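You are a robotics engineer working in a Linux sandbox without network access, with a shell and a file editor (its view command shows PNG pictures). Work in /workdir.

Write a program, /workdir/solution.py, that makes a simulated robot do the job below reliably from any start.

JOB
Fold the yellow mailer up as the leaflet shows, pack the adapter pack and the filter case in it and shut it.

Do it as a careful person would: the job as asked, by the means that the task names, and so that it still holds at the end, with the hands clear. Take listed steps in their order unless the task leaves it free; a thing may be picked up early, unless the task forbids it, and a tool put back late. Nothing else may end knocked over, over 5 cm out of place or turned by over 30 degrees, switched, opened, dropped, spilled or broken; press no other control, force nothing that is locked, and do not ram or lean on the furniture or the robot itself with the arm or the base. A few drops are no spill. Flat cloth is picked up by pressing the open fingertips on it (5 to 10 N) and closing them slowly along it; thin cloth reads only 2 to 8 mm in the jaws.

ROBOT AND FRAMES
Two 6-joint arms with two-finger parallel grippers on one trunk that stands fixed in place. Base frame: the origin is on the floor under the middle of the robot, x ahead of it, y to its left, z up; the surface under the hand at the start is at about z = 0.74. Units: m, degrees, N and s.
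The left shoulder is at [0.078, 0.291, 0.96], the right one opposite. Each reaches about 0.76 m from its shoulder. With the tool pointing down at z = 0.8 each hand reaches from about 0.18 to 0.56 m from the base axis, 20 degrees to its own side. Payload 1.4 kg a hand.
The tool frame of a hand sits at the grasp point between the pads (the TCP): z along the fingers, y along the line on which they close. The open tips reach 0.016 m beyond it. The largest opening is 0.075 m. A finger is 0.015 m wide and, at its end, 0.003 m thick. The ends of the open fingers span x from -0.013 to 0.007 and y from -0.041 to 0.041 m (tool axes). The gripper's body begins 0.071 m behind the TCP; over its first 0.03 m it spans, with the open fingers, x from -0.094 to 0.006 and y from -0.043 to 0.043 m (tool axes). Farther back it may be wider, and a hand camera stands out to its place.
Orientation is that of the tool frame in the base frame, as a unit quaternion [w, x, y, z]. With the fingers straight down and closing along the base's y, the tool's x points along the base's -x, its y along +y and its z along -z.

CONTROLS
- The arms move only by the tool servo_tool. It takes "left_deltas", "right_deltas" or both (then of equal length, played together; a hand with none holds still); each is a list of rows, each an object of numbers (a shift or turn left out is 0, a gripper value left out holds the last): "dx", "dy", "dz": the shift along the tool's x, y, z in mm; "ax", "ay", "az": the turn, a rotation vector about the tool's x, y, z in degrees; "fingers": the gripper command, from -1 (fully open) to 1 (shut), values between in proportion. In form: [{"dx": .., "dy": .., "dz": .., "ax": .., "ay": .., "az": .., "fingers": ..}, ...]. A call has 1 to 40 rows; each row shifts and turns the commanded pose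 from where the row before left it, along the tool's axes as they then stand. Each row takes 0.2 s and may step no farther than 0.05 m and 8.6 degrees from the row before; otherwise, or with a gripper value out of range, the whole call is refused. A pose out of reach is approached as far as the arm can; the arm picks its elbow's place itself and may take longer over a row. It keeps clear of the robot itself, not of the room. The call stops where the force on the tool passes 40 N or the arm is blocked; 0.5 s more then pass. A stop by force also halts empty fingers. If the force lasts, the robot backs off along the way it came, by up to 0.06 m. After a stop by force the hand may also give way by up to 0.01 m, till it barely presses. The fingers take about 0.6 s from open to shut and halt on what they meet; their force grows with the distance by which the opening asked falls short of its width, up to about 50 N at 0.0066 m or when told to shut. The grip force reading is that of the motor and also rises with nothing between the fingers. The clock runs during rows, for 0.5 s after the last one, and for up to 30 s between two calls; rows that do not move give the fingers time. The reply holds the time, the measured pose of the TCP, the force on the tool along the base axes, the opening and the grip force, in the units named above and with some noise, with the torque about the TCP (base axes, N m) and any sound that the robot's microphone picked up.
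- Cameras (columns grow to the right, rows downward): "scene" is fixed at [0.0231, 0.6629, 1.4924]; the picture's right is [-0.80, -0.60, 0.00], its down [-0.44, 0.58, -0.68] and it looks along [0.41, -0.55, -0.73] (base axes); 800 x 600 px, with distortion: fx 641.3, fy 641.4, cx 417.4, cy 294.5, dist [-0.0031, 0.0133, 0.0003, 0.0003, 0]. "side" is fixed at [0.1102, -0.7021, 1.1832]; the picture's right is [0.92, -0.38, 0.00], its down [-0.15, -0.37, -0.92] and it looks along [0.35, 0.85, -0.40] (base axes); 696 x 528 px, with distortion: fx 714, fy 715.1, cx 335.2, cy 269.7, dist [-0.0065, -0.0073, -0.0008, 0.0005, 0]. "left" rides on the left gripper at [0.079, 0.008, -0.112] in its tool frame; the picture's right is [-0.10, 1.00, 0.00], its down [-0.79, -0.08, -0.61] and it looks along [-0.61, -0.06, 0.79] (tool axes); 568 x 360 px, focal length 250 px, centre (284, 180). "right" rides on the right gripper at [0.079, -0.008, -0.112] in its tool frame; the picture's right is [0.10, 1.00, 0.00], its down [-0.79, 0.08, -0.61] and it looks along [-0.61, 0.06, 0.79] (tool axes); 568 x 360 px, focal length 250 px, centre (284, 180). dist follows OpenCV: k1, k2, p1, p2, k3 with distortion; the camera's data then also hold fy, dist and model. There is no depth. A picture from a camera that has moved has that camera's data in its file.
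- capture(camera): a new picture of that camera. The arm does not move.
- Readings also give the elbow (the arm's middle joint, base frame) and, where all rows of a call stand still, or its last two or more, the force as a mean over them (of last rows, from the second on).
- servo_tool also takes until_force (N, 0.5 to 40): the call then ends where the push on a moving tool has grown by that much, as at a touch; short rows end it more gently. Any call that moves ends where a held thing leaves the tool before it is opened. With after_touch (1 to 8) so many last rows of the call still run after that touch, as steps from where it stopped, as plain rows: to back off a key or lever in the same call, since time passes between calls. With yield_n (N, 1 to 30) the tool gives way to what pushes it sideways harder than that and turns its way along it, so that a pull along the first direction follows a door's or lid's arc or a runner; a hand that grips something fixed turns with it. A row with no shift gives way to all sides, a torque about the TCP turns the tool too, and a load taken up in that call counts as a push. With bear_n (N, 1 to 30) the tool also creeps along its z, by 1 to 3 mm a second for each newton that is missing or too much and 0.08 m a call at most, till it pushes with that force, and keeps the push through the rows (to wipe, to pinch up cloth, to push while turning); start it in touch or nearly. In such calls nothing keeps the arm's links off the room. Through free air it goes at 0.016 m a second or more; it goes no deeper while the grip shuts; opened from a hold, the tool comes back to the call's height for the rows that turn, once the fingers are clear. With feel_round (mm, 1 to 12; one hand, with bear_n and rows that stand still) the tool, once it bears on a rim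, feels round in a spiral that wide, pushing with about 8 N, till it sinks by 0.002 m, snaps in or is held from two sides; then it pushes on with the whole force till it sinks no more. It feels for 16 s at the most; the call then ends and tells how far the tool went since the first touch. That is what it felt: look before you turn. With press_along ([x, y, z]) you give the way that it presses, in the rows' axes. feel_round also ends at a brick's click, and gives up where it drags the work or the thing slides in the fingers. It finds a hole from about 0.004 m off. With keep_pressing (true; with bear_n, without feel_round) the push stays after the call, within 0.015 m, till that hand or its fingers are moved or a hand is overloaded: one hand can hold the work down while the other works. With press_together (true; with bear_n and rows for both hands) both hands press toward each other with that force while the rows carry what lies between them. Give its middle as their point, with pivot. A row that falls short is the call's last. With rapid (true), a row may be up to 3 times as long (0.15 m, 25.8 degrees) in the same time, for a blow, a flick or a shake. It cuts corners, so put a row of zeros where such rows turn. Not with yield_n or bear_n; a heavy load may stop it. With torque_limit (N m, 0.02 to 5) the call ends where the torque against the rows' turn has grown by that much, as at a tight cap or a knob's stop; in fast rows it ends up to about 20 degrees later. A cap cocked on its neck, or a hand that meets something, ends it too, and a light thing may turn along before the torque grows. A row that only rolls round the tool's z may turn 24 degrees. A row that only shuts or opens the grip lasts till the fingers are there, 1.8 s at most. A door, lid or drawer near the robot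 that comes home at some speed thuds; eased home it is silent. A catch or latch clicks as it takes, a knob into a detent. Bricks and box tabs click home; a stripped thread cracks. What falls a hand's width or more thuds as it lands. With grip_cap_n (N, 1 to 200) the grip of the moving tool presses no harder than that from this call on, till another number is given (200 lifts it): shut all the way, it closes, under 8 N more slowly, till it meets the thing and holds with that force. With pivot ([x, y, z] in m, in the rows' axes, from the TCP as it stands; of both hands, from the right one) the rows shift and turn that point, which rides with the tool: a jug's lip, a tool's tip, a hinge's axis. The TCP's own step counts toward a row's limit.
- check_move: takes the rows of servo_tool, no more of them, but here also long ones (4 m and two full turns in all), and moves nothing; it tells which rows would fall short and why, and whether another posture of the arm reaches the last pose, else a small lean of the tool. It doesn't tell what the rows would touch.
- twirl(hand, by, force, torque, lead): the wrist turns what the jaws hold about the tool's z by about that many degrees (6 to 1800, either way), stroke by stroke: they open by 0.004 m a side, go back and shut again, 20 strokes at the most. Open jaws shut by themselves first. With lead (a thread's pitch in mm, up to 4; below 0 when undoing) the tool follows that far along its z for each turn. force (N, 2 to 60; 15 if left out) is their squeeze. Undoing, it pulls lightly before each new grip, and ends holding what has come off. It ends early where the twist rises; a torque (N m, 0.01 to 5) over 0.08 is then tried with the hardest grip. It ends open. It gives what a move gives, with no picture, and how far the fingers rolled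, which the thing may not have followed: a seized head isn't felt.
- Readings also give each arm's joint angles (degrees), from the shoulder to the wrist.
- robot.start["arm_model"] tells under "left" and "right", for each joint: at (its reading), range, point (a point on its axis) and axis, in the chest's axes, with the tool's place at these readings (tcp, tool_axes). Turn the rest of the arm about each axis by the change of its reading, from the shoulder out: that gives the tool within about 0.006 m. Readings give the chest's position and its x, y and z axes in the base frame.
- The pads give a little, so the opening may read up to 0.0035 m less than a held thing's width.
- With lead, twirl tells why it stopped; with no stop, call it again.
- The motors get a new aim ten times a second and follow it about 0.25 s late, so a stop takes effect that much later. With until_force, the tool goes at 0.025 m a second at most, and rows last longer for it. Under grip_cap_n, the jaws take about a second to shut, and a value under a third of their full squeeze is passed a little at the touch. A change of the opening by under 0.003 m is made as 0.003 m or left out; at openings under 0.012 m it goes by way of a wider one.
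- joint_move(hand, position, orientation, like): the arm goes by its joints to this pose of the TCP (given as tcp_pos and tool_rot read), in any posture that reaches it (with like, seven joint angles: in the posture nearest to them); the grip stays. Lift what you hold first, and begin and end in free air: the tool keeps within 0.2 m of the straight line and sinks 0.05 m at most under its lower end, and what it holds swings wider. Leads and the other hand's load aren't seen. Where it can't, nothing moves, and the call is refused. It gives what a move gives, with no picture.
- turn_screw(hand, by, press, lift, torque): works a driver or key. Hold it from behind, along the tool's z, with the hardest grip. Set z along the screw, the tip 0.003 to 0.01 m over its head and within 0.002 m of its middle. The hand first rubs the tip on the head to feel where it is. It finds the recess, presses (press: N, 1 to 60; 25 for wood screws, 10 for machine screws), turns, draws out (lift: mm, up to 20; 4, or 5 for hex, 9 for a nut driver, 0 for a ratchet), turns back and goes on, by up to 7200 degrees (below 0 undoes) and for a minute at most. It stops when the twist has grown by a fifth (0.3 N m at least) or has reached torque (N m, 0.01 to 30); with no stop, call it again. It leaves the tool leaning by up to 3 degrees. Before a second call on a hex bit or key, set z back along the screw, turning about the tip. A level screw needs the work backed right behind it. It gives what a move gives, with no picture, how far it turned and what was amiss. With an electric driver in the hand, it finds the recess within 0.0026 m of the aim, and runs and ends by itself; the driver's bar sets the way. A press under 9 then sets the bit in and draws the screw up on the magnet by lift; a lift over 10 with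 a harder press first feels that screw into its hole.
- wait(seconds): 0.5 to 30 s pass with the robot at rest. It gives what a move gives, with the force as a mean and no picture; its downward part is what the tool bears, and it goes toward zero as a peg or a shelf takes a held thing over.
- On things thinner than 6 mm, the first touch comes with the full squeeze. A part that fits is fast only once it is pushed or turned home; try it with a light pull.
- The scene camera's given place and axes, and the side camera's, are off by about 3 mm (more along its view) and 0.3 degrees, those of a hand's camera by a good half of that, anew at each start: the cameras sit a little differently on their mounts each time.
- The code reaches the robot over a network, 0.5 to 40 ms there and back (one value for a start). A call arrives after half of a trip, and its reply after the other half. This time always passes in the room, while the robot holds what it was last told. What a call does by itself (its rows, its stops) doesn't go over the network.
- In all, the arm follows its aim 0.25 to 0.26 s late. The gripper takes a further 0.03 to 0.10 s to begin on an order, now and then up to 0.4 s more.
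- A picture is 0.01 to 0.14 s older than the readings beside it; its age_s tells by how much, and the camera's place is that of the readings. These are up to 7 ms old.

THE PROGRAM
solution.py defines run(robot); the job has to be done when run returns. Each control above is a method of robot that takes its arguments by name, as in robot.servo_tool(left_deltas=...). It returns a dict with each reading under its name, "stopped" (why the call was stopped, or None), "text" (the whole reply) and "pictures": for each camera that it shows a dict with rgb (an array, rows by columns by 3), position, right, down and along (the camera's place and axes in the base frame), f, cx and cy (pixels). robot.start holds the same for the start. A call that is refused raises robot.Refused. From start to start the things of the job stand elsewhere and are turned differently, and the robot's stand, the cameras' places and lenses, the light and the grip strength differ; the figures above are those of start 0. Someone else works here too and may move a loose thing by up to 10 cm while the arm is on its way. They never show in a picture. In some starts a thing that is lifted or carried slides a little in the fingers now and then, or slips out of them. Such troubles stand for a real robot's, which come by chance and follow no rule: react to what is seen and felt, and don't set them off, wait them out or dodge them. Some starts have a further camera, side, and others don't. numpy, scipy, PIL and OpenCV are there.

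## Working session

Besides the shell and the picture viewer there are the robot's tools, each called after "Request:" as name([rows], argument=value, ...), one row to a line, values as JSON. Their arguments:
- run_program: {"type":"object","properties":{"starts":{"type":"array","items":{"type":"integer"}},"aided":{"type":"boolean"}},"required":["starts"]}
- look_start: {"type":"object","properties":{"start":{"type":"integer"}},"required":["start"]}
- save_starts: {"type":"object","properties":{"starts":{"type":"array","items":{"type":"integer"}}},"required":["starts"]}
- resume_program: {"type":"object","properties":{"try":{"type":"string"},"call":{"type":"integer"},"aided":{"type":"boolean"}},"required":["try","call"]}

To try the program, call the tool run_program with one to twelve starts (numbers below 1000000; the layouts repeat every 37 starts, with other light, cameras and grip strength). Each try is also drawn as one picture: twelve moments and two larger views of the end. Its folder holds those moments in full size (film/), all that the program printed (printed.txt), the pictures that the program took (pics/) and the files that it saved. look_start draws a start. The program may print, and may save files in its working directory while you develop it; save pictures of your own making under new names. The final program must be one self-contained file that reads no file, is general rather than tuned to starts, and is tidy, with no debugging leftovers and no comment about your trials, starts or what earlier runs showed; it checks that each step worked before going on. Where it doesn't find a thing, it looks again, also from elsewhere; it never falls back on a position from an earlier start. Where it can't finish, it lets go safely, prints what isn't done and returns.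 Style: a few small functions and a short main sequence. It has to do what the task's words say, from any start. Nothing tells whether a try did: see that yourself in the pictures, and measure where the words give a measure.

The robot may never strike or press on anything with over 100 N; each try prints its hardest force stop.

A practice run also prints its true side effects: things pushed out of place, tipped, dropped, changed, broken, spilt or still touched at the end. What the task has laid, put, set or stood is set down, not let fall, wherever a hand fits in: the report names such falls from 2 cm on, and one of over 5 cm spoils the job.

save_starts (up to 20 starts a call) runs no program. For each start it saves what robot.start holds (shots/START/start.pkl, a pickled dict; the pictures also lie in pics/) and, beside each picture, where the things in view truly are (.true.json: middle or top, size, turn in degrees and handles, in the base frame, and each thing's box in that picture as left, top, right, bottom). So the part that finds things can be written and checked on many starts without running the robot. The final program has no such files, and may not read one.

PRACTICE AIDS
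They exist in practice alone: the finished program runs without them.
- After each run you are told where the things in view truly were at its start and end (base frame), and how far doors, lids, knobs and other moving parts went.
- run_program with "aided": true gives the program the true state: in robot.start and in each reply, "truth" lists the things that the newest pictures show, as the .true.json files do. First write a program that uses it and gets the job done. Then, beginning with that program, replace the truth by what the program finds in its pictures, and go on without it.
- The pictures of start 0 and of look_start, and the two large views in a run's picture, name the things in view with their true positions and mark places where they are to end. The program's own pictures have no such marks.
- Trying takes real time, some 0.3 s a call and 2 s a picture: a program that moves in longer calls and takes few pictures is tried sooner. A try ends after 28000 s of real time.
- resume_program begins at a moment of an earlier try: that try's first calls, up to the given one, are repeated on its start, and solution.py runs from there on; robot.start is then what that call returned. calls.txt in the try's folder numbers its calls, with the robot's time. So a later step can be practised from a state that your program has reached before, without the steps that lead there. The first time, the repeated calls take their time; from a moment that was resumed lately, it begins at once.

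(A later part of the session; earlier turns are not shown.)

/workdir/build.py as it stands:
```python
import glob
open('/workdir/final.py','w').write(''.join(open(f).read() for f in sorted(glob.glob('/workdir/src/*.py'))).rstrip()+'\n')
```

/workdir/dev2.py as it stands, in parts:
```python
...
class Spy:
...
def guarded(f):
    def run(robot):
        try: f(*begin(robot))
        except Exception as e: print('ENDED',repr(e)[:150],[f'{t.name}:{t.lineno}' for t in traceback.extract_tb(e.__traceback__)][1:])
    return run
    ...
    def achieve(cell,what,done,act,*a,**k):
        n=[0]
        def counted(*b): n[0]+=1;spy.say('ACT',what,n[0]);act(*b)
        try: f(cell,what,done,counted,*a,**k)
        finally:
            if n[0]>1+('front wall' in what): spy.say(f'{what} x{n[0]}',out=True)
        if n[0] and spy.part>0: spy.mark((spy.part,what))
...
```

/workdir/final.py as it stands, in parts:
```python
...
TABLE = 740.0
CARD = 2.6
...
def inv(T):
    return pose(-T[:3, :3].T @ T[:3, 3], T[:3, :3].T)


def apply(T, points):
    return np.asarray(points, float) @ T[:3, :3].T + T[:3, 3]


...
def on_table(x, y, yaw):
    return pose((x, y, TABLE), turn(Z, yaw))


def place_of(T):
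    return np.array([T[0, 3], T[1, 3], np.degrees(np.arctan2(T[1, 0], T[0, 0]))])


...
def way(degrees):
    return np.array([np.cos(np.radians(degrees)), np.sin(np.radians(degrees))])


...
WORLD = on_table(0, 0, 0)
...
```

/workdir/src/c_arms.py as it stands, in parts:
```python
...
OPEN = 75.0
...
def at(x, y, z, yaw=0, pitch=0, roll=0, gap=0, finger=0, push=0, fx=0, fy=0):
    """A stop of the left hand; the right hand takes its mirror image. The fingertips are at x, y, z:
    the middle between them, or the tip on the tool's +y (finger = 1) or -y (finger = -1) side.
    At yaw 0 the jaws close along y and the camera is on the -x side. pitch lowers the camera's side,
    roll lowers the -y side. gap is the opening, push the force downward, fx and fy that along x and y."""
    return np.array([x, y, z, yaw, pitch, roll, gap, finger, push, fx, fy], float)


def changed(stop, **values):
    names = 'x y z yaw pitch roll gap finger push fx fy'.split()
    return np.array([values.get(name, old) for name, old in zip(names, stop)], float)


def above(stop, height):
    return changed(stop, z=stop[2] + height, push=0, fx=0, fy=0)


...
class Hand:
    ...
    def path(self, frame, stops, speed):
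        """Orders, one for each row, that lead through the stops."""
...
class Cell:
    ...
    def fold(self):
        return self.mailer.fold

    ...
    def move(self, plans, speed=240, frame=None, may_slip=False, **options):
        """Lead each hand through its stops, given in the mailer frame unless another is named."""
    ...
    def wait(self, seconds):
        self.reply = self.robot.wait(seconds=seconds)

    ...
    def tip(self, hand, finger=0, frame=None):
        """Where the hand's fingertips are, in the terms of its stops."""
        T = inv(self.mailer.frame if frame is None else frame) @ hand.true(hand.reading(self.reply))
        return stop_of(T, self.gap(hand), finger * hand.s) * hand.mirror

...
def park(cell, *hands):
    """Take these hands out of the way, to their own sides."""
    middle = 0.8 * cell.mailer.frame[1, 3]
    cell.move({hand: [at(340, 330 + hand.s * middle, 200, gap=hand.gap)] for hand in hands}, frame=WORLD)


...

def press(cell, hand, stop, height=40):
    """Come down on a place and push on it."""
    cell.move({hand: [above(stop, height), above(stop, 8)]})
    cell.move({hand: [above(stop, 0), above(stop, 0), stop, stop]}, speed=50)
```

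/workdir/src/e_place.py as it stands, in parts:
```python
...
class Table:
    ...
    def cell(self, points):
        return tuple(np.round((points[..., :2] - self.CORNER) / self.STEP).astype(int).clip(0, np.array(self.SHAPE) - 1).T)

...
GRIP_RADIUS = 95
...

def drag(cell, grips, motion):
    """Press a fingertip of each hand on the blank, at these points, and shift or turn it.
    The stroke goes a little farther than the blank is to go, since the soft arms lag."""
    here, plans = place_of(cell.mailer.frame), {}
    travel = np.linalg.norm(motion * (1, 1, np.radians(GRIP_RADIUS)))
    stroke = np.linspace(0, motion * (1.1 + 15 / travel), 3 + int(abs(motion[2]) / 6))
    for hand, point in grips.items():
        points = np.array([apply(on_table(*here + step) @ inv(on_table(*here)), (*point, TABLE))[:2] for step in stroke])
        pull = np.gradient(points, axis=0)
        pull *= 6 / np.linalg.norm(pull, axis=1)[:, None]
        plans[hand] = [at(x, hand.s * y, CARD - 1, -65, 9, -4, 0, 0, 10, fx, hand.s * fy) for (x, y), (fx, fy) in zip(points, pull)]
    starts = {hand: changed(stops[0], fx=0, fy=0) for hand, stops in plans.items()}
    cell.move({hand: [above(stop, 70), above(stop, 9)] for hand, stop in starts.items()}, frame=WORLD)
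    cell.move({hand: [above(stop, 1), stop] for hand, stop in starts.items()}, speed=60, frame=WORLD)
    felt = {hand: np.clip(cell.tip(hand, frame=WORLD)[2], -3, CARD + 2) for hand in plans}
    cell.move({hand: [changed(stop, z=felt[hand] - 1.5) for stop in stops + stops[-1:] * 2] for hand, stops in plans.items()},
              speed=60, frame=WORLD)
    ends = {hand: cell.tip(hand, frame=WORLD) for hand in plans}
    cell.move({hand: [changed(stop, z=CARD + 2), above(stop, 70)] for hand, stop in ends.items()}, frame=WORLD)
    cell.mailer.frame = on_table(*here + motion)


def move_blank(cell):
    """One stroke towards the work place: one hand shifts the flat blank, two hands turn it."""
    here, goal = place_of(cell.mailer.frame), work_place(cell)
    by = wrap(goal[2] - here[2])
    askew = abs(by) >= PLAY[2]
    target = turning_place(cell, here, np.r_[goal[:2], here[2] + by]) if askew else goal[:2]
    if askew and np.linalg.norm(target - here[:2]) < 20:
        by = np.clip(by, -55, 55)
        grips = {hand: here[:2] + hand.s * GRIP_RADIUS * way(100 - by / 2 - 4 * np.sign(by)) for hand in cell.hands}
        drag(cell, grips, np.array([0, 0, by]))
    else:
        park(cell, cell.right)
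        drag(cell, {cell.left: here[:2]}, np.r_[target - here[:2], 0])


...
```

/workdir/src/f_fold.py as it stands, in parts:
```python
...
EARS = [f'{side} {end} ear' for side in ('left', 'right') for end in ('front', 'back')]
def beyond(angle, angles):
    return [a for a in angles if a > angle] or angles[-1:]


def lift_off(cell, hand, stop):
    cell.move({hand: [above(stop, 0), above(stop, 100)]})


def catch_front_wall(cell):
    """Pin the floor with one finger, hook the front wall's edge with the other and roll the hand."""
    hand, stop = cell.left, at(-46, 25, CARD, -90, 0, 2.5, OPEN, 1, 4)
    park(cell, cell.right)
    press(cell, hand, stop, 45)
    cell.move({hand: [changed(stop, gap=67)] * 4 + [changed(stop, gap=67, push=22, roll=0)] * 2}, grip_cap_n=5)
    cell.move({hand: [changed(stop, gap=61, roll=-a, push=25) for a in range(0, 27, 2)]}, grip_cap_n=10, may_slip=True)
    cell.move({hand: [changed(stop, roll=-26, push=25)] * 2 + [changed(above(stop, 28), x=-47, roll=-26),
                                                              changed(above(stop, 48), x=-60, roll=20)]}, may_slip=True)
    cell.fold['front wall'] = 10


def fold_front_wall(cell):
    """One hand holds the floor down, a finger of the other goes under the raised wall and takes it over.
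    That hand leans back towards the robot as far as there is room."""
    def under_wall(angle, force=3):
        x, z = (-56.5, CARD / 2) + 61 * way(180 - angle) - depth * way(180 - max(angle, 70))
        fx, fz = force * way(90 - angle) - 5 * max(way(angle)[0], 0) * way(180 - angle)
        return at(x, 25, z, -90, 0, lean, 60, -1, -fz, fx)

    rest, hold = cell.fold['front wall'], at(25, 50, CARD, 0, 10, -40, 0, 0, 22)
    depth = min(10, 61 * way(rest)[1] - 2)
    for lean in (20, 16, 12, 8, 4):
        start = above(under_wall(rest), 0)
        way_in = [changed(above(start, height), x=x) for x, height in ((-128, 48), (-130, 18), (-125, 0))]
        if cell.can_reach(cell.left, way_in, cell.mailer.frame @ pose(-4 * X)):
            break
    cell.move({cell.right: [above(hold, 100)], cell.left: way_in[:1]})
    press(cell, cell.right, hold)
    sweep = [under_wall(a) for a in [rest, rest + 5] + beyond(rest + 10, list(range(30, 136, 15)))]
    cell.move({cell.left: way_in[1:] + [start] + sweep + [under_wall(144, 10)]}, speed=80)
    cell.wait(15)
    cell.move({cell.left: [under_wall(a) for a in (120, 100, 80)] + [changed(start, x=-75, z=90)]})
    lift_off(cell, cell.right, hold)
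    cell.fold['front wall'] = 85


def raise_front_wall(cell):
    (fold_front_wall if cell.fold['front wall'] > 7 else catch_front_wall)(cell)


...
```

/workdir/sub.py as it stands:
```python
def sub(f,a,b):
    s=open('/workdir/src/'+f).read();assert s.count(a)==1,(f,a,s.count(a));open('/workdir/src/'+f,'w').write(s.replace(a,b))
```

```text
truly, at the end (base frame, m): yellow mailer middle [0.409, 0.134, 0.741], turned -79.0 degrees; adapter pack middle [0.4, 0.168, 0.752], turned -78.0 degrees; yellow mailer inside top [0.413, 0.135, 0.743], turned -79.0 degrees; filter case middle [0.42, 0.104, 0.751], turned -168.0 degrees; yellow mailer left wall top middle [0.393, 0.218, 0.803], turned to 83.5 degrees (shut 90.0, open 0.0); yellow mailer right wall top middle [0.425, 0.05, 0.803], turned to 81.5 degrees (shut 90.0, open 0.0); yellow mailer right front ear middle [0.394, 0.044, 0.771], turned to 89.5 degrees (shut 90.0, open 0.0); yellow mailer left front ear middle [0.362, 0.212, 0.771], turned to 89.5 degrees (shut 90.0, open 0.0); yellow mailer left outer wall middle [0.393, 0.221, 0.772], turned to 89.6 degrees (shut 90.0, open 0.0); yellow mailer right outer wall middle [0.426, 0.047, 0.772], turned to 89.6 degrees (shut 90.0, open 0.0); yellow mailer left lid wing middle [0.395, 0.209, 0.778], turned to 91.6 degrees (shut 90.0, open 0.0); yellow mailer right lid wing middle [0.425, 0.058, 0.778], turned to 89.0 degrees (shut 90.0, open 0.0); yellow mailer left inner wall middle [0.394, 0.214, 0.773], turned to 95.8 degrees (shut 90.0, open 0.0); yellow mailer right inner wall middle [0.425, 0.054, 0.774], turned to 97.8 degrees (shut 90.0, open 0.0); yellow mailer left back ear middle [0.424, 0.224, 0.77], turned to 89.5 degrees (shut 90.0, open 0.0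); yellow mailer right back ear middle [0.456, 0.056, 0.77], turned to 89.5 degrees (shut 90.0, open 0.0)
truly, parts that move: yellow mailer left front ear turns from 90 (shut) to 0 (open) degrees: -0 at the start, -6.7 to 142.5 on the way, 89.5 at the end; yellow mailer front wall turns from 90 (shut) to 0 (open) degrees: 0 at the start, 0 to 138.1 on the way, 89.2 at the end; yellow mailer left outer wall turns from 90 (shut) to 0 (open) degrees: -0 at the start, -0 to 90.4 on the way, 89.6 at the end; yellow mailer left wall top turns from 90 (shut) to 0 (open) degrees: 0 at the start, -0.5 to 98.9 on the way, 83.5 at the end; yellow mailer left inner wall turns from 90 (shut) to 0 (open) degrees: 0 at the start, 0 to 110.2 on the way, 95.8 at the end; yellow mailer left back ear turns from 90 (shut) to 0 (open) degrees: 0 at the start, -53.8 to 142.8 on the way, 89.5 at the end; yellow mailer back wall turns from 90 (shut) to 0 (open) degrees: -0 at the start, -0.2 to 154.8 on the way, 91.2 at the end; yellow mailer right front ear turns from 90 (shut) to 0 (open) degrees: -0 at the start, -6.7 to 142.4 on the way, 89.5 at the end
  solved 2.9 [5, 5] [455.  167.   36.7] [453. 165.  36.]
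slide the mailer within reach x5
  solved 2.3 [5, 5] [403.6 144.4  13.3] [400. 141.  13.]

start 20: the program ran to its end; ended at 662 s after 318 calls; force stops 0; side effects: none; picture: runs/081_start20/film.png
truly, at the start (base frame, m): yellow mailer middle [0.402, 0.088, 0.741], turned -115.0 degrees; adapter pack middle [0.421, -0.221, 0.753], turned -84.0 degrees; yellow mailer inside top [0.405, 0.087, 0.743], turned -115.0 degrees; filter case middle [0.331, -0.23, 0.752], turned -84.0 degrees; yellow mailer front wall middle [0.323, 0.125, 0.741], turned to 0.0 degrees (shut 90.0, open 0.0); yellow mailer right front ear middle [0.278, 0.025, 0.741], turned to -0.0 degrees (shut 90.0, open 0.0); yellow mailer right outer wall middle [0.351, -0.019, 0.741], turned to -0.0 degrees (shut 90.0, open 0.0); yellow mailer right wall top middle [0.337, -0.05, 0.741], turned to 0.0 degrees (shut 90.0, open 0.0); yellow mailer left front ear middle [0.371, 0.224, 0.741], turned to -0.0 degrees (shut 90.0, open 0.0); yellow mailer back wall middle [0.481, 0.051, 0.741], turned to -0.0 degrees (shut 90.0, open 0.0); yellow mailer right inner wall middle [0.323, -0.08, 0.741], turned to 0.0 degrees (shut 90.0, open 0.0); yellow mailer left outer wall middle [0.452, 0.196, 0.741], turned to -0.0 degrees (shut 90.0, open 0.0); yellow mailer right back ear middle [0.433, -0.048, 0.741], turned to 0.0 degrees (shut 90.0, open 0.0); yellow mailer left wall top middle [0.467, 0.227, 0.741], turned to 0.0 degrees (shut 90.0, open 0.0); yellow mailer left back ear middle [0.526, 0.152, 0.741], turned to 0.0 degrees (shut 90.0, open 0.0); yellow mailer left inner wall middle [0.481, 0.257, 0.741], turned to 0.0 degrees (shut 90.0, open 0.0)
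truly, at the end (base frame, m): yellow mailer middle [0.415, 0.141, 0.741], turned -81.0 degrees; adapter pack middle [0.407, 0.176, 0.752], turned -79.0 degrees; yellow mailer inside top [0.419, 0.142, 0.743], turned -81.0 degrees; filter case middle [0.424, 0.108, 0.751], turned -169.0 degrees; yellow mailer right wall top middle [0.429, 0.057, 0.803], turned to 81.8 degrees (shut 90.0, open 0.0); yellow mailer left wall top middle [0.401, 0.225, 0.803], turned to 83.6 degrees (shut 90.0, open 0.0); yellow mailer right front ear middle [0.397, 0.052, 0.771], turned to 89.5 degrees (shut 90.0, open 0.0); yellow mailer left front ear middle [0.369, 0.22, 0.771], turned to 89.5 degrees (shut 90.0, open 0.0); yellow mailer right outer wall middle [0.429, 0.054, 0.772], turned to 89.6 degrees (shut 90.0, open 0.0); yellow mailer right lid wing middle [0.428, 0.065, 0.778], turned to 89.0 degrees (shut 90.0, open 0.0); yellow mailer right inner wall middle [0.428, 0.061, 0.773], turned to 97.4 degrees (shut 90.0, open 0.0); yellow mailer left outer wall middle [0.4, 0.228, 0.772], turned to 89.6 degrees (shut 90.0, open 0.0); yellow mailer left lid wing middle [0.403, 0.217, 0.778], turned to 90.4 degrees (shut 90.0, open 0.0); yellow mailer left inner wall middle [0.402, 0.221, 0.773], turned to 95.7 degrees (shut 90.0, open 0.0); yellow mailer right back ear middle [0.459, 0.062, 0.77], turned to 89.5 degrees (shut 90.0, open 0.0); yellow mailer left back ear middle [0.431, 0.23, 0.77], turned to 89.5 degrees (shut 90.0, open 0.0)
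truly, parts that move: yellow mailer front wall turns from 90 (shut) to 0 (open) degrees: 0 at the start, 0 to 138.4 on the way, 89.1 at the end; yellow mailer right front ear turns from 90 (shut) to 0 (open) degrees: -0 at the start, -7.3 to 141 on the way, 89.5 at the end; yellow mailer right outer wall turns from 90 (shut) to 0 (open) degrees: -0 at the start, -0.1 to 90.4 on the way, 89.6 at the end; yellow mailer right wall top turns from 90 (shut) to 0 (open) degrees: 0 at the start, -0.7 to 99.5 on the way, 81.8 at the end; yellow mailer left front ear turns from 90 (shut) to 0 (open) degrees: -0 at the start, -7.3 to 143.3 on the way, 89.5 at the end; yellow mailer back wall turns from 90 (shut) to 0 (open) degrees: -0 at the start, -0.2 to 154.7 on the way, 91.3 at the end; yellow mailer right inner wall turns from 90 (shut) to 0 (open) degrees: 0 at the start, 0 to 100.2 on the way, 97.4 at the end; yellow mailer left outer wall turns from 90 (shut) to 0 (open) degrees: -0 at the start, -0 to 90.4 on the way, 89.6 at the end
  solved 1.8 [5, 5] [401.3  87.7 -25.4] [402.  88. -25.]
slide the mailer within reach x6
  solved 2.2 [5, 5] [398.5 131.1   5.2] [397. 132.   5.]
```

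```bash
cd /workdir; for s in 15 18; do echo == $s; grep -E "drag:|seen" runs/081_start$s/log.txt | awk '/drag/{n++; if(n%4==2||n%4==3)print; next}{print}' | cut -c1-170 | head -34; done
```

```text
== 15
28 drag:839 L[-3,-3,3][1,-1,8]w0F[2,-1,15]   
29 drag:841 L[-57,32,2][37,-3,7]w0F[0,-7,15]  M=(416,96,-57,0,0) 
  seen 0.84 0.90 [411.4  95.9 -57.3] [-4.6 -1.1 -0.3] 
35 drag:839 L[-55,79,3][3,5,7]w0F[0,0,15] R[57,78,4][-1,-5,9]w0F[5,5,6]   
36 drag:841 L[-83,-4,2][14,38,4]w0F[6,4,15] R[91,-34,5][2,6,8]w0F[-7,-6,3]  M=(409,80,-19,0,0) 
  seen 0.81 0.90 [403.3  79.6 -18.8] [-5.7 -0.4  0.2] 
43 drag:839 L[0,0,3][4,-1,7]w0F[-2,3,16]  M=(409,80,-19,0,0) 
44 drag:841 L[-7,33,3][19,-27,7]w0F[0,-7,16]  M=(412,102,-19,0,0) 
  seen 0.80 0.91 [407.  100.2 -19.7] [-5.  -1.8 -0.7] 
50 drag:839 L[-20,93,3][2,1,6]w0F[3,-1,16] R[17,93,2][1,-6,7]w0F[2,1,16]   
51 drag:841 L[-60,66,1][37,17,5]w0F[7,4,15] R[58,76,3][-30,32,8]w0F[-9,-6,14]  M=(411,100,-2,0,0) 
  seen 0.82 0.92 [407.   98.5  -2.5] [-5.  -1.5 -0.5] 
57 drag:839 L[-7,95,3][1,0,6]w0F[-3,1,14] R[3,93,2][3,-6,8]w0F[4,2,14]   
58 drag:841 L[-26,92,1][40,6,5]w0F[8,3,14] R[21,93,2][-36,14,7]w0F[-8,-2,14]  M=(412,100,4,0,0) 
  seen 0.85 0.92 [407.4  98.6   3.9] [-4.6 -1.4 -0.1] 
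64 drag:839 L[-1,96,3][1,0,6]w0F[4,-1,11] R[-4,94,2][1,-5,8]w0F[-2,-2,16]  M=(412,100,4,0,0) 
65 drag:841 L[-11,95,1][41,-1,5]w0F[7,2,14] R[2,96,2][-40,8,7]w0F[-9,-2,14]  M=(412,99,5,0,0) 
  seen 0.86 0.91 [407.4  97.9   4.9] [-4.6 -2.1 -0.1] 
71 drag:839 L[1,95,3][3,-1,6]w0F[4,1,16] R[-5,95,2][2,-4,8]w0F[-3,-2,15]  M=(412,100,5,0,0) 
72 drag:841 L[-6,96,1][44,-1,5]w0F[7,2,20] R[1,98,2][-39,9,7]w0F[-11,-5,13]   
  seen 0.85 0.91 [407.5  97.7   4.9] [-4.5 -2.3 -0.1] 
78 drag:839 L[1,96,3][2,-1,6]w0F[2,-1,12] R[-3,92,2][4,-7,7]w0F[4,2,16]   
79 drag:841 L[-9,95,1][41,-2,5]w0F[7,1,14] R[3,94,2][-36,5,7]w0F[-2,3,14]  M=(412,99,6,0,0) 
  seen 0.85 0.92 [407.4  98.    5.9] [-4.6 -1.  -0.1] 
86 drag:839 L[-2,1,3][1,-2,7]w0F[-1,-1,13]   
87 drag:841 L[-10,49,2][21,-31,6]w0F[1,-6,16]  M=(405,133,5,0,0) 
  seen 0.79 0.91 [398.9 132.2   4.9] [-5.1 -1.8 -0.1] 
93 drag:839 L[0,94,3][1,-1,6]w0F[-1,0,12] R[-3,94,2][4,-5,8]w0F[-3,-3,15]   
94 drag:841 L[-7,95,1][43,-1,5]w0F[8,1,13] R[2,96,2][-37,6,7]w0F[-10,-4,14]  M=(404,133,5,0,0) 
  seen 0.84 0.92 [399.8 131.9   4.9] [-4.2 -1.1 -0.1] 
== 18
28 drag:839 L[-2,0,2][2,0,6]w0F[3,-1,14]   
29 drag:841 L[-55,23,0][46,-3,4]w0F[5,-6,16]  M=(416,166,-28,0,0) 
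  seen 0.84 0.95 [407.2 171.9 -27.4] [-7.8  4.9  0.6] 
36 drag:839 L[-1,1,2][2,1,5]w0F[2,-1,14]  M=(415,167,-28,0,0) 
37 drag:841 L[-27,-17,0][44,16,5]w0F[6,1,16]  M=(399,165,-28,0,0) 
  seen 0.85 0.95 [390.  169.6 -27.4] [-9.   4.6  0.6] 
43 drag:839 L[-26,91,2][1,1,5]w0F[4,0,12] R[24,94,0][0,-4,7]w0F[-3,-3,12]   
44 drag:841 L[-72,55,0][33,29,3]w0F[6,2,14] R[77,58,0][-16,27,6]w0F[-7,-4,15]  M=(398,164,-4,0,0) 
  seen 0.73 0.95 [391.4 170.   -3.1] [-6.6  5.   0.9] 
51 drag:839 L[-2,1,2][1,0,5]w0F[0,-1,13]  M=(398,165,-4,0,0) 
52 drag:841 L[-18,-16,1][27,17,5]w0F[5,4,16]  M=(391,157,-4,0,0) 
  seen 0.87 0.96 [381.6 161.2  -3. ] [-8.4  4.2  1. ] 
58 drag:839 L[-5,96,2][2,1,4]w0F[3,-1,15] R[3,97,1][1,-3,7]w0F[3,4,11]  M=(390,157,-4,0,0) 
59 drag:841 L[-22,91,0][47,9,4]w0F[7,3,15] R[28,94,1][-29,15,7]w0F[-11,-8,10]  M=(390,156,1,0,0) 
  seen 0.80 0.95 [381.9 160.7   1.5] [-7.1  4.7  0.5] 
65 drag:839 L[-1,96,2][2,1,4]w0F[2,-1,14] R[-1,97,0][2,-3,7]w0F[4,4,11]  M=(389,156,1,0,0) 
66 drag:841 L[-12,94,0][47,5,4]w0F[9,3,16] R[16,96,0][-31,11,7]w0F[-8,-4,12]  M=(390,156,3,0,0) 
  seen 0.81 0.96 [381.9 160.7   3.3] [-7.1  4.7  0.3] 
72 drag:839 L[0,96,2][2,1,4]w0F[-1,1,14] R[-2,97,0][3,-3,7]w0F[4,5,12]   
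73 drag:841 L[-9,95,0][45,3,4]w0F[9,3,14] R[10,97,1][-32,10,8]w0F[-6,-2,11]  M=(389,156,4,0,0) 
  seen 0.78 0.95 [382.3 160.7   4.4] [-6.7  4.7  0.4] 
79 drag:839 L[1,96,2][2,1,4]w0F[-1,-1,16] R[-4,95,0][1,-4,7]w0F[-4,-3,12]  M=(389,156,4,0,0) 
80 drag:841 L[-7,95,0][45,1,4]w0F[8,2,14] R[6,97,0][-34,8,8]w0F[-10,-4,11]   
  seen 0.82 0.95 [380.9 161.    4.6] [-7.1  5.   0.6] 
86 drag:839 L[1,95,2][1,0,4]w0F[3,0,15] R[-4,96,0][2,-4,7]w0F[-2,-4,12]  M=(388,156,4,0,0) 
87 drag:841 L[-6,95,0][45,1,4]w0F[8,2,15] R[4,97,0][-35,8,7]w0F[-10,-3,12]   
  seen 0.79 0.95 [380.6 161.1   4.7] [-7.4  5.1  0.7] 
93 drag:839 L[1,95,2][1,0,4]w0F[-2,-1,15] R[-4,96,0][2,-4,7]w0F[-2,-1,13]  M=(388,156,4,0,0) 
94 drag:841 L[-7,95,0][44,1,4]w0F[7,2,17] R[5,98,0][-34,8,8]w0F[-6,-1,12]   
  seen 0.87 0.96 [379.5 161.4   5. ] [-7.5  5.4  1. ] 
```

```bash
cd /workdir; for s in 3 11 14; do echo == $s; awk '/ACT fold the front wall 1/{p=1} /ACT fold the back wall/{p=0} p' runs/081_start$s/log.txt | grep -vE "capture|park|survey|KEY" | cut -c1-150 | head -42; done
```

```text
== 3
ACT fold the front wall 1
80 catch_front_wall:899 L[-82,25,10][2,0,1]w75F[-2,1,2]   
81 catch_front_wall:899 L[-85,25,0][2,0,1]w75F[-4,1,4]   
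82 catch_front_wall:900 L[-86,26,0][12,2,6]w66F[-2,-2,16]  fw=1 M=(432,194,6,0,0) 
83 catch_front_wall:901 L[-78,25,14][-20,10,18]w62F[1,-2,15]  fw=0 
84 catch_front_wall:902 L[-95,26,38][0,1,0]w75F[2,-1,-1]  M=(432,194,6,1,0) 
  seen 0.67 0.95 [424.1 202.    7.8] [-7.9  8.   1.8] fw=2/0 lfe=3/0 rfe=1/0
ACT fold the front wall 2
89 catch_front_wall:899 L[-83,26,10][0,1,1]w75F[0,0,2]   
90 catch_front_wall:899 L[-85,25,0][2,0,1]w75F[1,-1,2]   
91 catch_front_wall:900 L[-85,26,0][12,2,6]w66F[-2,-1,18]  fw=1 M=(432,194,6,0,0) 
92 catch_front_wall:901 L[-78,25,14][-20,11,18]w61F[-4,1,15]  fw=0 M=(433,194,6,1,0) 
93 catch_front_wall:902 L[-95,26,37][0,1,0]w75F[2,-2,-2]   
  seen 0.70 0.95 [424.8 203.3   7.7] [-8.2  9.3  1.7] fw=1/0 lfe=3/0 rfe=3/0
ACT fold the front wall 3
98 catch_front_wall:899 L[-84,24,11][-1,-1,2]w75F[-1,0,2]   
99 catch_front_wall:899 L[-87,26,1][1,1,1]w75F[-2,0,1]   
100 catch_front_wall:900 L[-85,26,0][12,2,6]w66F[-3,-2,19]  M=(434,194,6,0,0) 
101 catch_front_wall:901 L[-77,25,14][-19,10,18]w62F[-3,-1,20]  M=(433,194,6,0,0) 
102 catch_front_wall:902 L[-95,25,38][0,0,0]w75F[2,-1,-2]  M=(433,194,6,1,0) 
  seen 0.75 0.94 [425.5 203.1   7.7] [-7.5  9.1  1.7] fw=1/0 lfe=4/0 rfe=3/0
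ACT fold the front wall 4
107 catch_front_wall:899 L[-84,25,8][0,0,-1]w75F[-2,2,3]   
108 catch_front_wall:899 L[-84,26,0][3,1,1]w75F[1,-2,4]  M=(433,194,6,0,0) 
109 catch_front_wall:900 L[-85,26,0][13,2,6]w66F[-1,-2,19]  fw=1 M=(434,194,6,0,0) 
110 catch_front_wall:901 L[-77,25,14][-19,11,18]w62F[-3,-1,18]  fw=0 M=(435,194,6,0,0) 
111 catch_front_wall:902 L[-96,25,37][0,0,-1]w75F[0,0,2]  M=(435,194,6,1,0) 
  seen 0.71 0.95 [426.6 202.6   7.7] [-8.4  8.6  1.7] fw=2/0 lfe=3/0 rfe=2/0
ACT fold the front wall 5
116 catch_front_wall:899 L[-84,23,8][0,-2,-1]w75F[-1,0,2]   
117 catch_front_wall:899 L[-85,25,0][2,0,1]w75F[-2,1,2]   
118 catch_front_wall:900 L[-85,25,0][13,1,6]w66F[-1,-4,20]  fw=2 M=(435,194,6,0,0) 
119 catch_front_wall:901 L[-78,24,13][-20,10,17]w60F[-4,-1,19]  M=(436,194,6,0,0) 
120 catch_front_wall:902 L[-95,25,37][1,0,0]w74F[3,-3,-2]  M=(436,194,6,1,0) 
  seen 0.74 0.95 [428.5 202.8   7.5] [-7.5  8.8  1.5] fw=3/2 lfe=2/0 rfe=1/0
ACT fold the front wall 6
125 catch_front_wall:899 L[-82,26,11][1,1,2]w74F[-1,-1,2]   
126 catch_front_wall:899 L[-86,26,1][2,1,2]w74F[-2,1,1]   
127 catch_front_wall:900 L[-86,27,0][12,3,6]w66F[0,-2,18]  fw=4 M=(437,194,6,0,0) 
128 catch_front_wall:901 L[-78,26,14][-20,12,18]w61F[-5,-1,16]  fw=5 
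129 catch_front_wall:902 L[-95,26,38][0,1,0]w75F[2,-3,-2]  M=(437,194,6,1,0) 
  seen 0.74 0.95 [429.1 204.5   7.4] [-7.9 10.5  1.4] fw=7/5 lfe=2/0 rfe=1/0
== 11
ACT fold the front wall 1
86 catch_front_wall:899 L[-86,25,9][-2,0,0]w75F[0,0,2]   
87 catch_front_wall:899 L[-86,26,2][1,1,3]w75F[1,-4,10]   
88 catch_front_wall:900 L[-86,27,2][8,2,8]w68F[-5,-3,26]  fw=2 M=(390,140,6,0,0) 
89 catch_front_wall:901 L[-80,26,17][-22,12,21]w62F[0,-2,24]  fw=4 M=(391,140,6,0,0) 
90 catch_front_wall:902 L[-96,25,37][-1,0,-1]w75F[2,-2,-1]  M=(391,140,6,1,0) 
  seen 0.80 0.94 [385.4 134.6   5.7] [-5.6 -5.4 -0.3] fw=4/4 lfe=0/0 rfe=2/0
ACT fold the front wall 2
95 catch_front_wall:899 L[-85,25,10][-1,0,1]w75F[0,0,3]   
96 catch_front_wall:899 L[-85,25,2][1,0,3]w75F[-2,0,10]  M=(391,140,6,0,0) 
97 catch_front_wall:900 L[-84,27,2][10,2,8]w67F[-5,-2,26]  fw=7 M=(390,140,6,0,0) 
98 catch_front_wall:901 L[-79,27,17][-21,13,21]w65F[1,-3,26]  fw=33 M=(391,140,6,0,0) 
99 catch_front_wall:902 L[-96,25,37][-1,0,-1]w75F[1,-2,0]  fw=11 M=(391,140,6,1,0) 
  seen 0.79 0.93 [384.4 134.4   5.7] [-6.6 -5.6 -0.3] fw=13/11 lfe=0/0 rfe=-1/0
ACT fold the front wall 3
103 can_reach:626 check_move  
104 can_reach:626 check_move  
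105 can_reach:626 check_move  
106 can_reach:626 check_move  
107 can_reach:626 check_move  
108 fold_front_wall:922 L[-100,25,55][-2,0,-1]w60F[-1,2,2] R[25,51,102][0,1,0]w0F[-2,-1,0]   
109 fold_front_wall:923 R[26,51,11][1,1,1]w0F[-5,-2,3]   
110 fold_front_wall:923 R[20,52,-3][15,-30,32]w0F[1,0,18]  M=(391,140,6,0,0) 
111 fold_front_wall:925 L[11,26,34][-23,9,1]w60F[-8,0,8]  fw=138 lfe=-5 rfe=-5 M=(392,140,5,0,0) 
112 fold_front_wall:926 wait fw=139 lfe=-9 rfe=-9 M=(392,141,5,0,0) 
113 fold_front_wall:927 L[-46,26,90][-1,1,-2]w60F[4,-2,-2]  fw=83 lfe=0 rfe=0 
114 lift_off:892 R[24,50,101][-1,0,-2]w0F[0,-1,-2]  M=(392,141,5,1,0) 
  seen 0.71 0.91 [385.6 136.2   4.8] [-6.4 -4.8 -0.2] fw=83/83 lfe=0/-0 rfe=-1/-0
fold the front wall x3
MARK (1, 'fold the front wall') call 117 t=192.9 real=375
== 14
ACT fold the front wall 1
79 catch_front_wall:899 L[-84,25,9][-1,0,0]w75F[-1,0,2]   
80 catch_front_wall:899 L[-85,25,2][1,0,3]w75F[0,0,11]   
81 catch_front_wall:900 L[-85,27,3][6,3,7]w70F[-3,-4,26]  fw=3 M=(344,135,11,0,0) 
82 catch_front_wall:901 L[-78,26,18][-20,13,20]w68F[-1,-3,26]  fw=33 M=(345,135,11,0,0) 
83 catch_front_wall:902 L[-95,25,40][0,0,2]w75F[-1,1,0]  fw=11 M=(345,135,11,1,0) 
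  !STOP 83 catch_front_wall stopped in row 9 (left hand): the arm was blocked (arm near the robot's body); the commanded pose is
84 back_off:665 L[-96,26,48][14,0,-152]w75F[1,0,-1]   
85 back_off:665 L[-97,26,48][13,0,-152]w75F[1,0,-2]   
86 back_off:665 L[-97,26,48][14,0,-152]w75F[1,0,-2]   
87 back_off:665 L[-97,26,48][14,0,-152]w75F[0,1,-2]   
88 back_off:665 L[-97,26,48][13,0,-150]w75F[0,0,-1]   
89 back_off:665 L[-97,26,48][9,0,-100]w75F[1,0,-2]   
90 back_off:665 L[-101,26,98][0,0,-1]w75F[2,-1,-3]   
91 back_off:665 L[-106,25,148][0,0,-1]w75F[1,2,-2]   
92 back_off:665 L[-110,26,196][0,0,-2]w75F[1,0,-3]   
93 back_off:665 L[-110,25,198][0,-1,-2]w75F[0,2,-2]   
94 back_off:665 R[-71,350,220][0,1,0]w20F[-1,0,-2]   
  seen 0.89 0.94 [341.1 133.8  11.3] [-3.9 -1.2  0.3] fw=11/11 lfe=0/0 rfe=0/0
ACT fold the front wall 2
98 can_reach:626 check_move  
99 can_reach:626 check_move  
100 can_reach:626 check_move  
101 can_reach:626 check_move  
102 can_reach:626 check_move  
103 fold_front_wall:922 L[-98,25,53][0,0,-1]w60F[-2,3,1] R[26,52,103][1,2,0]w0F[1,1,1]   
104 fold_front_wall:923 R[26,51,11][1,1,0]w0F[-4,-3,3]   
105 fold_front_wall:923 R[21,53,-2][16,-27,31]w0F[2,0,19]  M=(345,135,11,0,0) 
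106 fold_front_wall:925 L[11,27,34][-22,10,1]w60F[-8,3,10]  fw=139 lfe=-8 rfe=-8 
107 fold_front_wall:926 wait fw=140 lfe=-11 rfe=-11 
108 fold_front_wall:927 L[-45,27,91][0,2,-1]w60F[0,0,-3]  fw=84 lfe=0 rfe=0 
109 lift_off:892 R[24,50,102][-1,0,0]w0F[-1,0,-2]   
  seen 0.77 0.92 [342.3 134.2  10.6] [-2.7 -0.8 -0.4] fw=85/84 lfe=-1/-0 rfe=1/-0
MARK (1, 'fold the front wall') call 112 t=174.7 real=337
```

```bash
cd /workdir; for s in 31 14 3 10 11 13 16 17 19 20; do echo -n "== $s "; awk '/ACT fold the front wall 1/{p=1} /ACT fold the back wall/{p=0} p' runs/081_start$s/log.txt | grep -c check_move;  grep -E "catch_front_wall:(899|900|901)|fold_front_wall:925" runs/081_start$s/log.txt | tail -4| cut -c1-100 | cut -d' ' -f3-4 | tr '\n' ' '; echo; done; grep -n check_move runs/081_start11/calls.txt | head -3 | cut -c1-400; grep -n -B12 -A14 "STOP 199" runs/081_start10/log.txt | cut -c1-200; grep MARK runs/081_start3/log.txt | head -2;  grep MARK runs/081_start11/log.txt | head -2
```

```text
== 31 1
L[-85,25,0][2,0,1]w75F[2,-1,1]  L[-85,26,0][11,3,5]w66F[-1,-1,17]  L[-79,25,15][-23,12,17]w61F[-5,-1,15]  L[12,26,42][-14,7,-4]w59F[-10,0,9]  
== 14 5
L[-85,25,2][1,0,3]w75F[0,0,11]  L[-85,27,3][6,3,7]w70F[-3,-4,26]  L[-78,26,18][-20,13,20]w68F[-1,-3,26]  L[11,27,34][-22,10,1]w60F[-8,3,10]  
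== 3 1
L[-86,26,1][1,1,2]w75F[-2,1,2]  L[-86,26,0][12,2,6]w66F[-2,-2,18]  L[-79,25,14][-21,10,19]w61F[-6,0,16]  L[12,26,43][-13,6,-1]w60F[-8,1,8]  
== 10 5
L[-84,25,1][2,0,2]w75F[2,-2,6]  L[-84,26,1][9,1,8]w66F[-2,-2,23]  L[-78,26,16][-18,12,20]w64F[1,-2,24]  L[13,25,35][-20,7,2]w60F[-4,-1,8]  
== 11 5
L[-85,25,2][1,0,3]w75F[-2,0,10]  L[-84,27,2][10,2,8]w67F[-5,-2,26]  L[-79,27,17][-21,13,21]w65F[1,-3,26]  L[11,26,34][-23,9,1]w60F[-8,0,8]  
== 13 5
L[-86,25,3][1,0,3]w75F[0,0,9]  L[-85,27,3][10,3,9]w67F[-3,-3,23]  L[-79,26,18][-21,13,22]w65F[1,-4,25]  L[10,26,34][-24,9,1]w59F[-9,1,6]  
== 16 5
L[-84,24,3][3,-1,3]w75F[3,-2,10]  L[-84,25,2][10,1,8]w68F[-2,-3,20]  L[-78,25,18][-20,12,22]w65F[-1,-2,25]  L[13,25,36][-22,8,2]w60F[-9,0,8]  
== 17 5
L[-86,25,2][1,0,3]w75F[0,0,7]  L[-85,26,2][10,2,8]w67F[-4,-3,23]  L[-79,26,17][-20,12,21]w64F[-2,-2,22]  L[11,26,35][-23,9,1]w59F[-2,-4,7]  
== 19 1
L[-85,25,1][1,0,1]w75F[2,-1,6]  L[-85,26,1][8,1,7]w66F[-3,-2,22]  L[-79,26,16][-21,12,21]w64F[-2,0,24]  L[9,26,41][-14,6,-2]w59F[-8,2,7]  
== 20 1
L[-86,24,2][1,-1,3]w75F[1,-1,6]  L[-86,26,2][9,1,9]w66F[-3,-4,23]  L[-80,25,17][-21,11,22]w64F[2,-2,24]  L[10,26,43][-14,7,-1]w60F[-7,0,8]  
103:103 161.8 s check_move
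104:104 161.8 s check_move
105:105 161.8 s check_move
226-191 see_packed:1175 L[-57,170,171][-2,0,1]w0F[3,1,1]   
227-ACT pack the adapter pack 1
228-192 find_good:1181 R[-46,463,239][0,1,-1]w75F[6,1,1]   
229-193 find_good:1182 capture  
230-  good ada [ 427.5 -175.4  163.8] [ 429. -177.  -16.]
231-194 can_reach:626 check_move  
232-195 pick:1229 R[-36,303,108][-2,0,1]w75F[1,-1,1]   
233-196 pick:1230 capture  
234-  good ada [ 429.5 -175.   164.5] [ 429. -177.  -16.]
235-197 grip:1216 R[-17,310,9][0,-1,0]w75F[-1,-1,1]   
236-198 grip:1217 R[-17,311,9][0,0,0]w52F[0,1,0]  ada=(430,-175,753,-105,0) 
237-199 bring:1280 R[-16,311,39][1,0,0]w39F[-1,0,2]  ada=(432,-175,753,-106,0) 
238:  !STOP 199 bring stopped in row 1 (right hand): the held thing left the tool; the commanded pose is now the measured 
239-200 back_off:665 L[-85,173,211][0,0,0]w20F[0,0,-1]   
240-201 back_off:665 R[-50,294,199][0,1,-1]w20F[0,0,-2]   
241-202 survey:750 L[-56,168,170][-1,-2,0]w0F[-1,0,1] R[-55,171,172][0,1,2]w0F[0,1,1]   
242-203 survey:751 capture  
243-204 survey:751 capture  
244-  seen 0.50 0.94 [392.1 133.2  10.4] [-1.9  2.2  0.4] 
245-205 park:653 R[-117,340,200][-1,-1,0]w0F[-5,-2,-2]   
246-206 see_packed:1173 L[-19,11,129][1,1,-1]w75F[-5,3,0]   
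247-207 see_packed:1174 capture  
248-  good ada None [ 432. -175.  -16.]
249-208 see_packed:1175 L[-55,170,170][0,0,0]w0F[2,-1,1]   
250-ACT pack the adapter pack 2
251-209 find_good:1181 R[-47,462,240][-1,-1,0]w75F[2,0,1]   
252-210 find_good:1182 capture  
MARK (1, 'lay_out') call 78 t=120.6 real=255
MARK (1, 'fold the front wall') call 152 t=289.4 real=566
MARK (1, 'lay_out') call 84 t=120.5 real=243
MARK (1, 'fold the front wall') call 117 t=192.9 real=375
```

```bash
cd /workdir; python - <<'E'
from sub import sub
sub('c_arms.py','''def press(cell, hand, stop, height=40):
    """Come down on a place and push on it."""
    cell.move({hand: [above(stop, height), above(stop, 8)]})
    cell.move({hand: [above(stop, 0), above(stop, 0), stop, stop]}, speed=50)
''','''def press(cell, hand, stop, height=40, frame=None):
    """Come down on the flat card and push on it. Gives the height at which the finger feels it."""
    cell.move({hand: [above(stop, height), above(stop, 8)]}, frame=frame)
    cell.move({hand: [above(stop, 0), above(stop, 0), stop, stop]}, speed=50, frame=frame)
    return np.clip(cell.tip(hand, stop[7], frame)[2], CARD - 5, CARD + 2)
''')
s=open('src/e_place.py').read()
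a=s.index('def drag');b=s.index('def move_blank')
s=s[:a]+'''def drag(cell, grips, motion):
    """Press a fingertip of each hand on the blank, at these points, and shift or turn it. The fingers
    creep on the card, so they go farther than it is to go; what the soft arms lag is made up for at the end."""
    here, plans = place_of(cell.mailer.frame), {}
    travel = np.linalg.norm(motion * (1, 1, np.radians(GRIP_RADIUS)))
    stroke = np.linspace(0, motion * (1.2 + 7 / travel), 3 + int(abs(motion[2]) / 6))
    for hand, point in grips.items():
        points = np.array([apply(on_table(*here + step) @ inv(on_table(*here)), (*point, TABLE))[:2] for step in stroke])
        pull = np.gradient(points, axis=0)
        pull *= 6 / np.linalg.norm(pull, axis=1)[:, None]
        plans[hand] = np.array([at(*p, CARD, -65, 9, -4, 0, 0, 10, *f) for p, f in zip(points * (1, hand.s), pull * (1, hand.s))])
    cell.move({hand: [above(stops[0], 70)] for hand, stops in plans.items()}, frame=WORLD)
    for hand, stops in plans.items():
        stops[:, 2] = press(cell, hand, changed(stops[0], fx=0, fy=0), 20, WORLD) - 1
    cell.move(plans, speed=60, frame=WORLD)
    orders = {hand: stops[-1].copy() for hand, stops in plans.items()}
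    for _ in range(2):
        for hand, stops in plans.items():
            orders[hand][:2] += np.clip(stops[-1] - cell.tip(hand, frame=WORLD), -20, 20)[:2]
        cell.move({hand: [stop] * 2 for hand, stop in orders.items()}, speed=60, frame=WORLD)
    ends = {hand: cell.tip(hand, frame=WORLD) for hand in plans}
    cell.move({hand: [changed(stop, z=CARD + 2), above(stop, 70)] for hand, stop in ends.items()}, frame=WORLD)
    cell.mailer.frame = on_table(*here + motion)


'''+s[b:]
open('src/e_place.py','w').write(s)
s=open('src/f_fold.py').read()
a=s.index('def catch_front_wall');b=s.index('def raise_front_wall')
s=s[:a]+'''def catch_front_wall(cell):
    """Pin the floor with one finger, hook the front wall's edge with the other and roll the hand."""
    hand, stop = cell.left, at(-45, 25, CARD, -90, 0, 0, OPEN, 1, 14)
    park(cell, cell.right)
    stop[2] = press(cell, hand, stop, 45) + 0.5
    hooked = changed(stop, gap=61, push=25)
    cell.move({hand: [changed(stop, roll=2.5, push=4)] * 2}, speed=50)
    cell.move({hand: [changed(stop, roll=2.5, push=4, gap=67)] * 4 + [changed(stop, gap=67, push=22)] * 2}, grip_cap_n=5)
    cell.move({hand: [hooked] * 3 + [changed(hooked, roll=-a) for a in range(2, 27, 2)]}, grip_cap_n=10, may_slip=True)
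    cell.move({hand: [changed(stop, roll=-26, push=25)] * 2 + [above(changed(stop, roll=-26), z) for z in (28, 60)]},
              may_slip=True)
    cell.fold['front wall'] = 10


def fold_front_wall(cell):
    """One hand holds the floor down, a finger of the other goes under the raised wall and takes it over."""
    def under_wall(angle, force=3):
        x, z = (-56.5, CARD / 2) + 61 * way(180 - angle) - depth * way(180 - max(angle, 70))
        fx, fz = force * way(90 - angle) - 5 * max(way(angle)[0], 0) * way(180 - angle)
        return at(x, 25, z, -90, 0, 6, 60, -1, -fz, fx)

    rest, hold = cell.fold['front wall'], at(25, 50, CARD, 0, 10, -40, 0, 0, 22)
    depth = min(10, 61 * way(rest)[1] - 2)
    start = above(under_wall(rest), 0)
    cell.move({cell.right: [above(hold, 100)], cell.left: [changed(above(start, 48), x=-128)]})
    press(cell, cell.right, hold)
    sweep = [under_wall(a) for a in [rest, rest + 5] + beyond(rest + 10, list(range(30, 136, 15)))]
    cell.move({cell.left: [changed(above(start, 18), x=-130), changed(start, x=-125), start] + sweep
               + [under_wall(145, 10)]}, speed=80)
    cell.wait(15)
    cell.move({cell.left: [under_wall(a) for a in (120, 100, 80)] + [changed(start, x=-75, z=90)]})
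    lift_off(cell, cell.right, hold)
    cell.fold['front wall'] = 85


'''+s[b:]
open('src/f_fold.py','w').write(s)
E
python build.py; cat > solution.py <<'E'
import sys;sys.path.insert(0,'/workdir')
from dev2 import *
def test(spy,cell,res):
    final.achieve(cell, 'fold the front wall', lambda: cell.fold['front wall'] > 78, raise_front_wall, loose=['front wall'] + EARS[::2], tries=3)
    print(''.join(l[:130]+'\n' for l in open('log.txt').read().split('\n') if 'front_wall' in l))
run=guarded(test)
E
```

```text
(no output)
```

Request:
resume_program(try="runs/081_start3", call=78, aided=true)

```text
start 3: the program ran to its end; ended at 193 s after 30 calls; force stops 0; side effects: none; picture: runs/082_start3/film.png
truly, at the start (base frame, m): yellow mailer middle [0.515, 0.279, 0.741], turned -90.0 degrees; adapter pack middle [0.462, -0.115, 0.753], turned 92.0 degrees; yellow mailer inside top [0.519, 0.279, 0.743], turned -90.0 degrees; filter case middle [0.552, -0.112, 0.752], turned 92.0 degrees; yellow mailer left front ear middle [0.429, 0.389, 0.741], turned to -0.0 degrees (shut 90.0, open 0.0); yellow mailer left inner wall middle [0.514, 0.465, 0.741], turned to 0.0 degrees (shut 90.0, open 0.0); yellow mailer left wall top middle [0.514, 0.432, 0.741], turned to 0.0 degrees (shut 90.0, open 0.0); yellow mailer left outer wall middle [0.514, 0.398, 0.741], turned to -0.0 degrees (shut 90.0, open 0.0); yellow mailer front wall middle [0.428, 0.279, 0.741], turned to 0.0 degrees (shut 90.0, open 0.0); goods tray middle [0.507, -0.113, 0.746], turned 92.0 degrees; yellow mailer left back ear middle [0.6, 0.389, 0.741], turned to 0.0 degrees (shut 90.0, open 0.0)
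truly, at the end (base frame, m): yellow mailer middle [0.436, 0.194, 0.741], turned -84.0 degrees; adapter pack middle [0.462, -0.115, 0.753], turned 92.0 degrees; yellow mailer inside top [0.44, 0.194, 0.743], turned -84.0 degrees; filter case middle [0.552, -0.112, 0.752], turned 92.0 degrees; yellow mailer right front ear middle [0.388, 0.078, 0.77], turned to -0.5 degrees (shut 90.0, open 0.0); yellow mailer left front ear middle [0.364, 0.297, 0.77], turned to -0.5 degrees (shut 90.0, open 0.0); yellow mailer right wall top middle [0.452, 0.042, 0.742], turned to 0.2 degrees (shut 90.0, open 0.0); yellow mailer right outer wall middle [0.449, 0.076, 0.742], turned to 0.1 degrees (shut 90.0, open 0.0); yellow mailer left wall top middle [0.42, 0.346, 0.742], turned to 0.0 degrees (shut 90.0, open 0.0); yellow mailer left outer wall middle [0.423, 0.312, 0.742], turned to 0.0 degrees (shut 90.0, open 0.0); yellow mailer right inner wall middle [0.456, 0.009, 0.742], turned to -0.0 degrees (shut 90.0, open 0.0); yellow mailer left inner wall middle [0.416, 0.379, 0.742], turned to 0.0 degrees (shut 90.0, open 0.0); yellow mailer front wall middle [0.376, 0.188, 0.771], turned to 82.9 degrees (shut 90.0, open 0.0); yellow mailer right back ear middle [0.533, 0.094, 0.742], turned to 0.2 degrees (shut 90.0, open 0.0); yellow mailer left back ear middle [0.51, 0.312, 0.742], turned to 0.1 degrees (shut 90.0, open 0.0); goods tray middle [0.507, -0.113, 0.746], turned 92.0 degrees
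truly, parts that move: yellow mailer left front ear turns from 90 (shut) to 0 (open) degrees: -0 at the start, -9.3 to 0.1 on the way, -0.5 at the end; yellow mailer left inner wall turns from 90 (shut) to 0 (open) degrees: 0 at the start, 0 to 0 on the way, 0 at the end; yellow mailer left wall top turns from 90 (shut) to 0 (open) degrees: 0 at the start, 0 to 0.1 on the way, 0 at the end; yellow mailer left outer wall turns from 90 (shut) to 0 (open) degrees: -0 at the start, -0 to 0.2 on the way, 0 at the end; yellow mailer front wall turns from 90 (shut) to 0 (open) degrees: 0 at the start, 0 to 139.4 on the way, 82.9 at the end; yellow mailer left back ear turns from 90 (shut) to 0 (open) degrees: 0 at the start, 0 to 0.1 on the way, 0.1 at the end; yellow mailer right front ear turns from 90 (shut) to 0 (open) degrees: -0 at the start, -9.3 to 0.1 on the way, -0.5 at the end; yellow mailer back wall turns from 90 (shut) to 0 (open) degrees: -0 at the start, -0 to -0 on the way, 0 at the end
resumed at (1, 'lay_out') 78
fold the front wall x3
80 catch_front_wall:903 L[-81,25,12][2,0,1]w75F[-1,0,2]   
81 catch_front_wall:903 L[-86,25,1][9,1,4]w75F[1,-1,9]   
82 catch_front_wall:905 L[-84,26,0][2,1,2]w75F[1,-1,5]   
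83 catch_front_wall:906 L[-85,27,0][12,3,7]w66F[-1,-4,21]  fw=1 M=(432,194,6,0,0) 
84 catch_front_wall:907 L[-78,25,14][-21,11,19]w61F[-4,0,16]  fw=0 M=(432,194,6,1,0) 
85 catch_front_wall:908 L[-78,26,78][1,1,0]w75F[4,-1,-2]  M=(434,194,6,1,0) 
90 catch_front_wall:903 L[-80,26,12][2,1,2]w75F[0,1,2]   
91 catch_front_wall:903 L[-85,26,1][10,1,4]w75F[-1,1,10]  M=(433,194,6,0,0) 
92 catch_front_wall:905 L[-83,27,0][3,2,3]w75F[1,-1,6]   
93 catch_front_wall:906 L[-84,27,0][13,3,8]w66F[-2,-3,21]  fw=3 M=(435,194,6,0,0) 
94 catch_front_wall:907 L[-78,26,15][-21,12,21]w62F[2,-2,18]  fw=32 
95 catch_front_wall:908 L[-78,25,77][1,0,0]w75F[-2,1,-2]  fw=10 M=(436,194,6,1,0) 
99 fold_front_wall:923 L[-98,26,57][0,1,2]w60F[-4,3,1] R[24,49,104][-1,-1,1]w0F[2,1,1]   
100 fold_front_wall:924 R[27,49,13][2,-1,3]w0F[-7,-4,2]   
101 fold_front_wall:924 R[21,50,-3][17,-32,41]w0F[1,-3,21]  M=(436,194,6,0,0) 
102 fold_front_wall:926 L[14,26,36][-20,7,1]w60F[-10,2,8]  fw=139 lfe=-6 rfe=-6 
103 fold_front_wall:928 wait lfe=-9 rfe=-9 
104 fold_front_wall:929 L[-42,25,94][3,0,0]w60F[4,-1,-1]  fw=83 lfe=0 rfe=0
```

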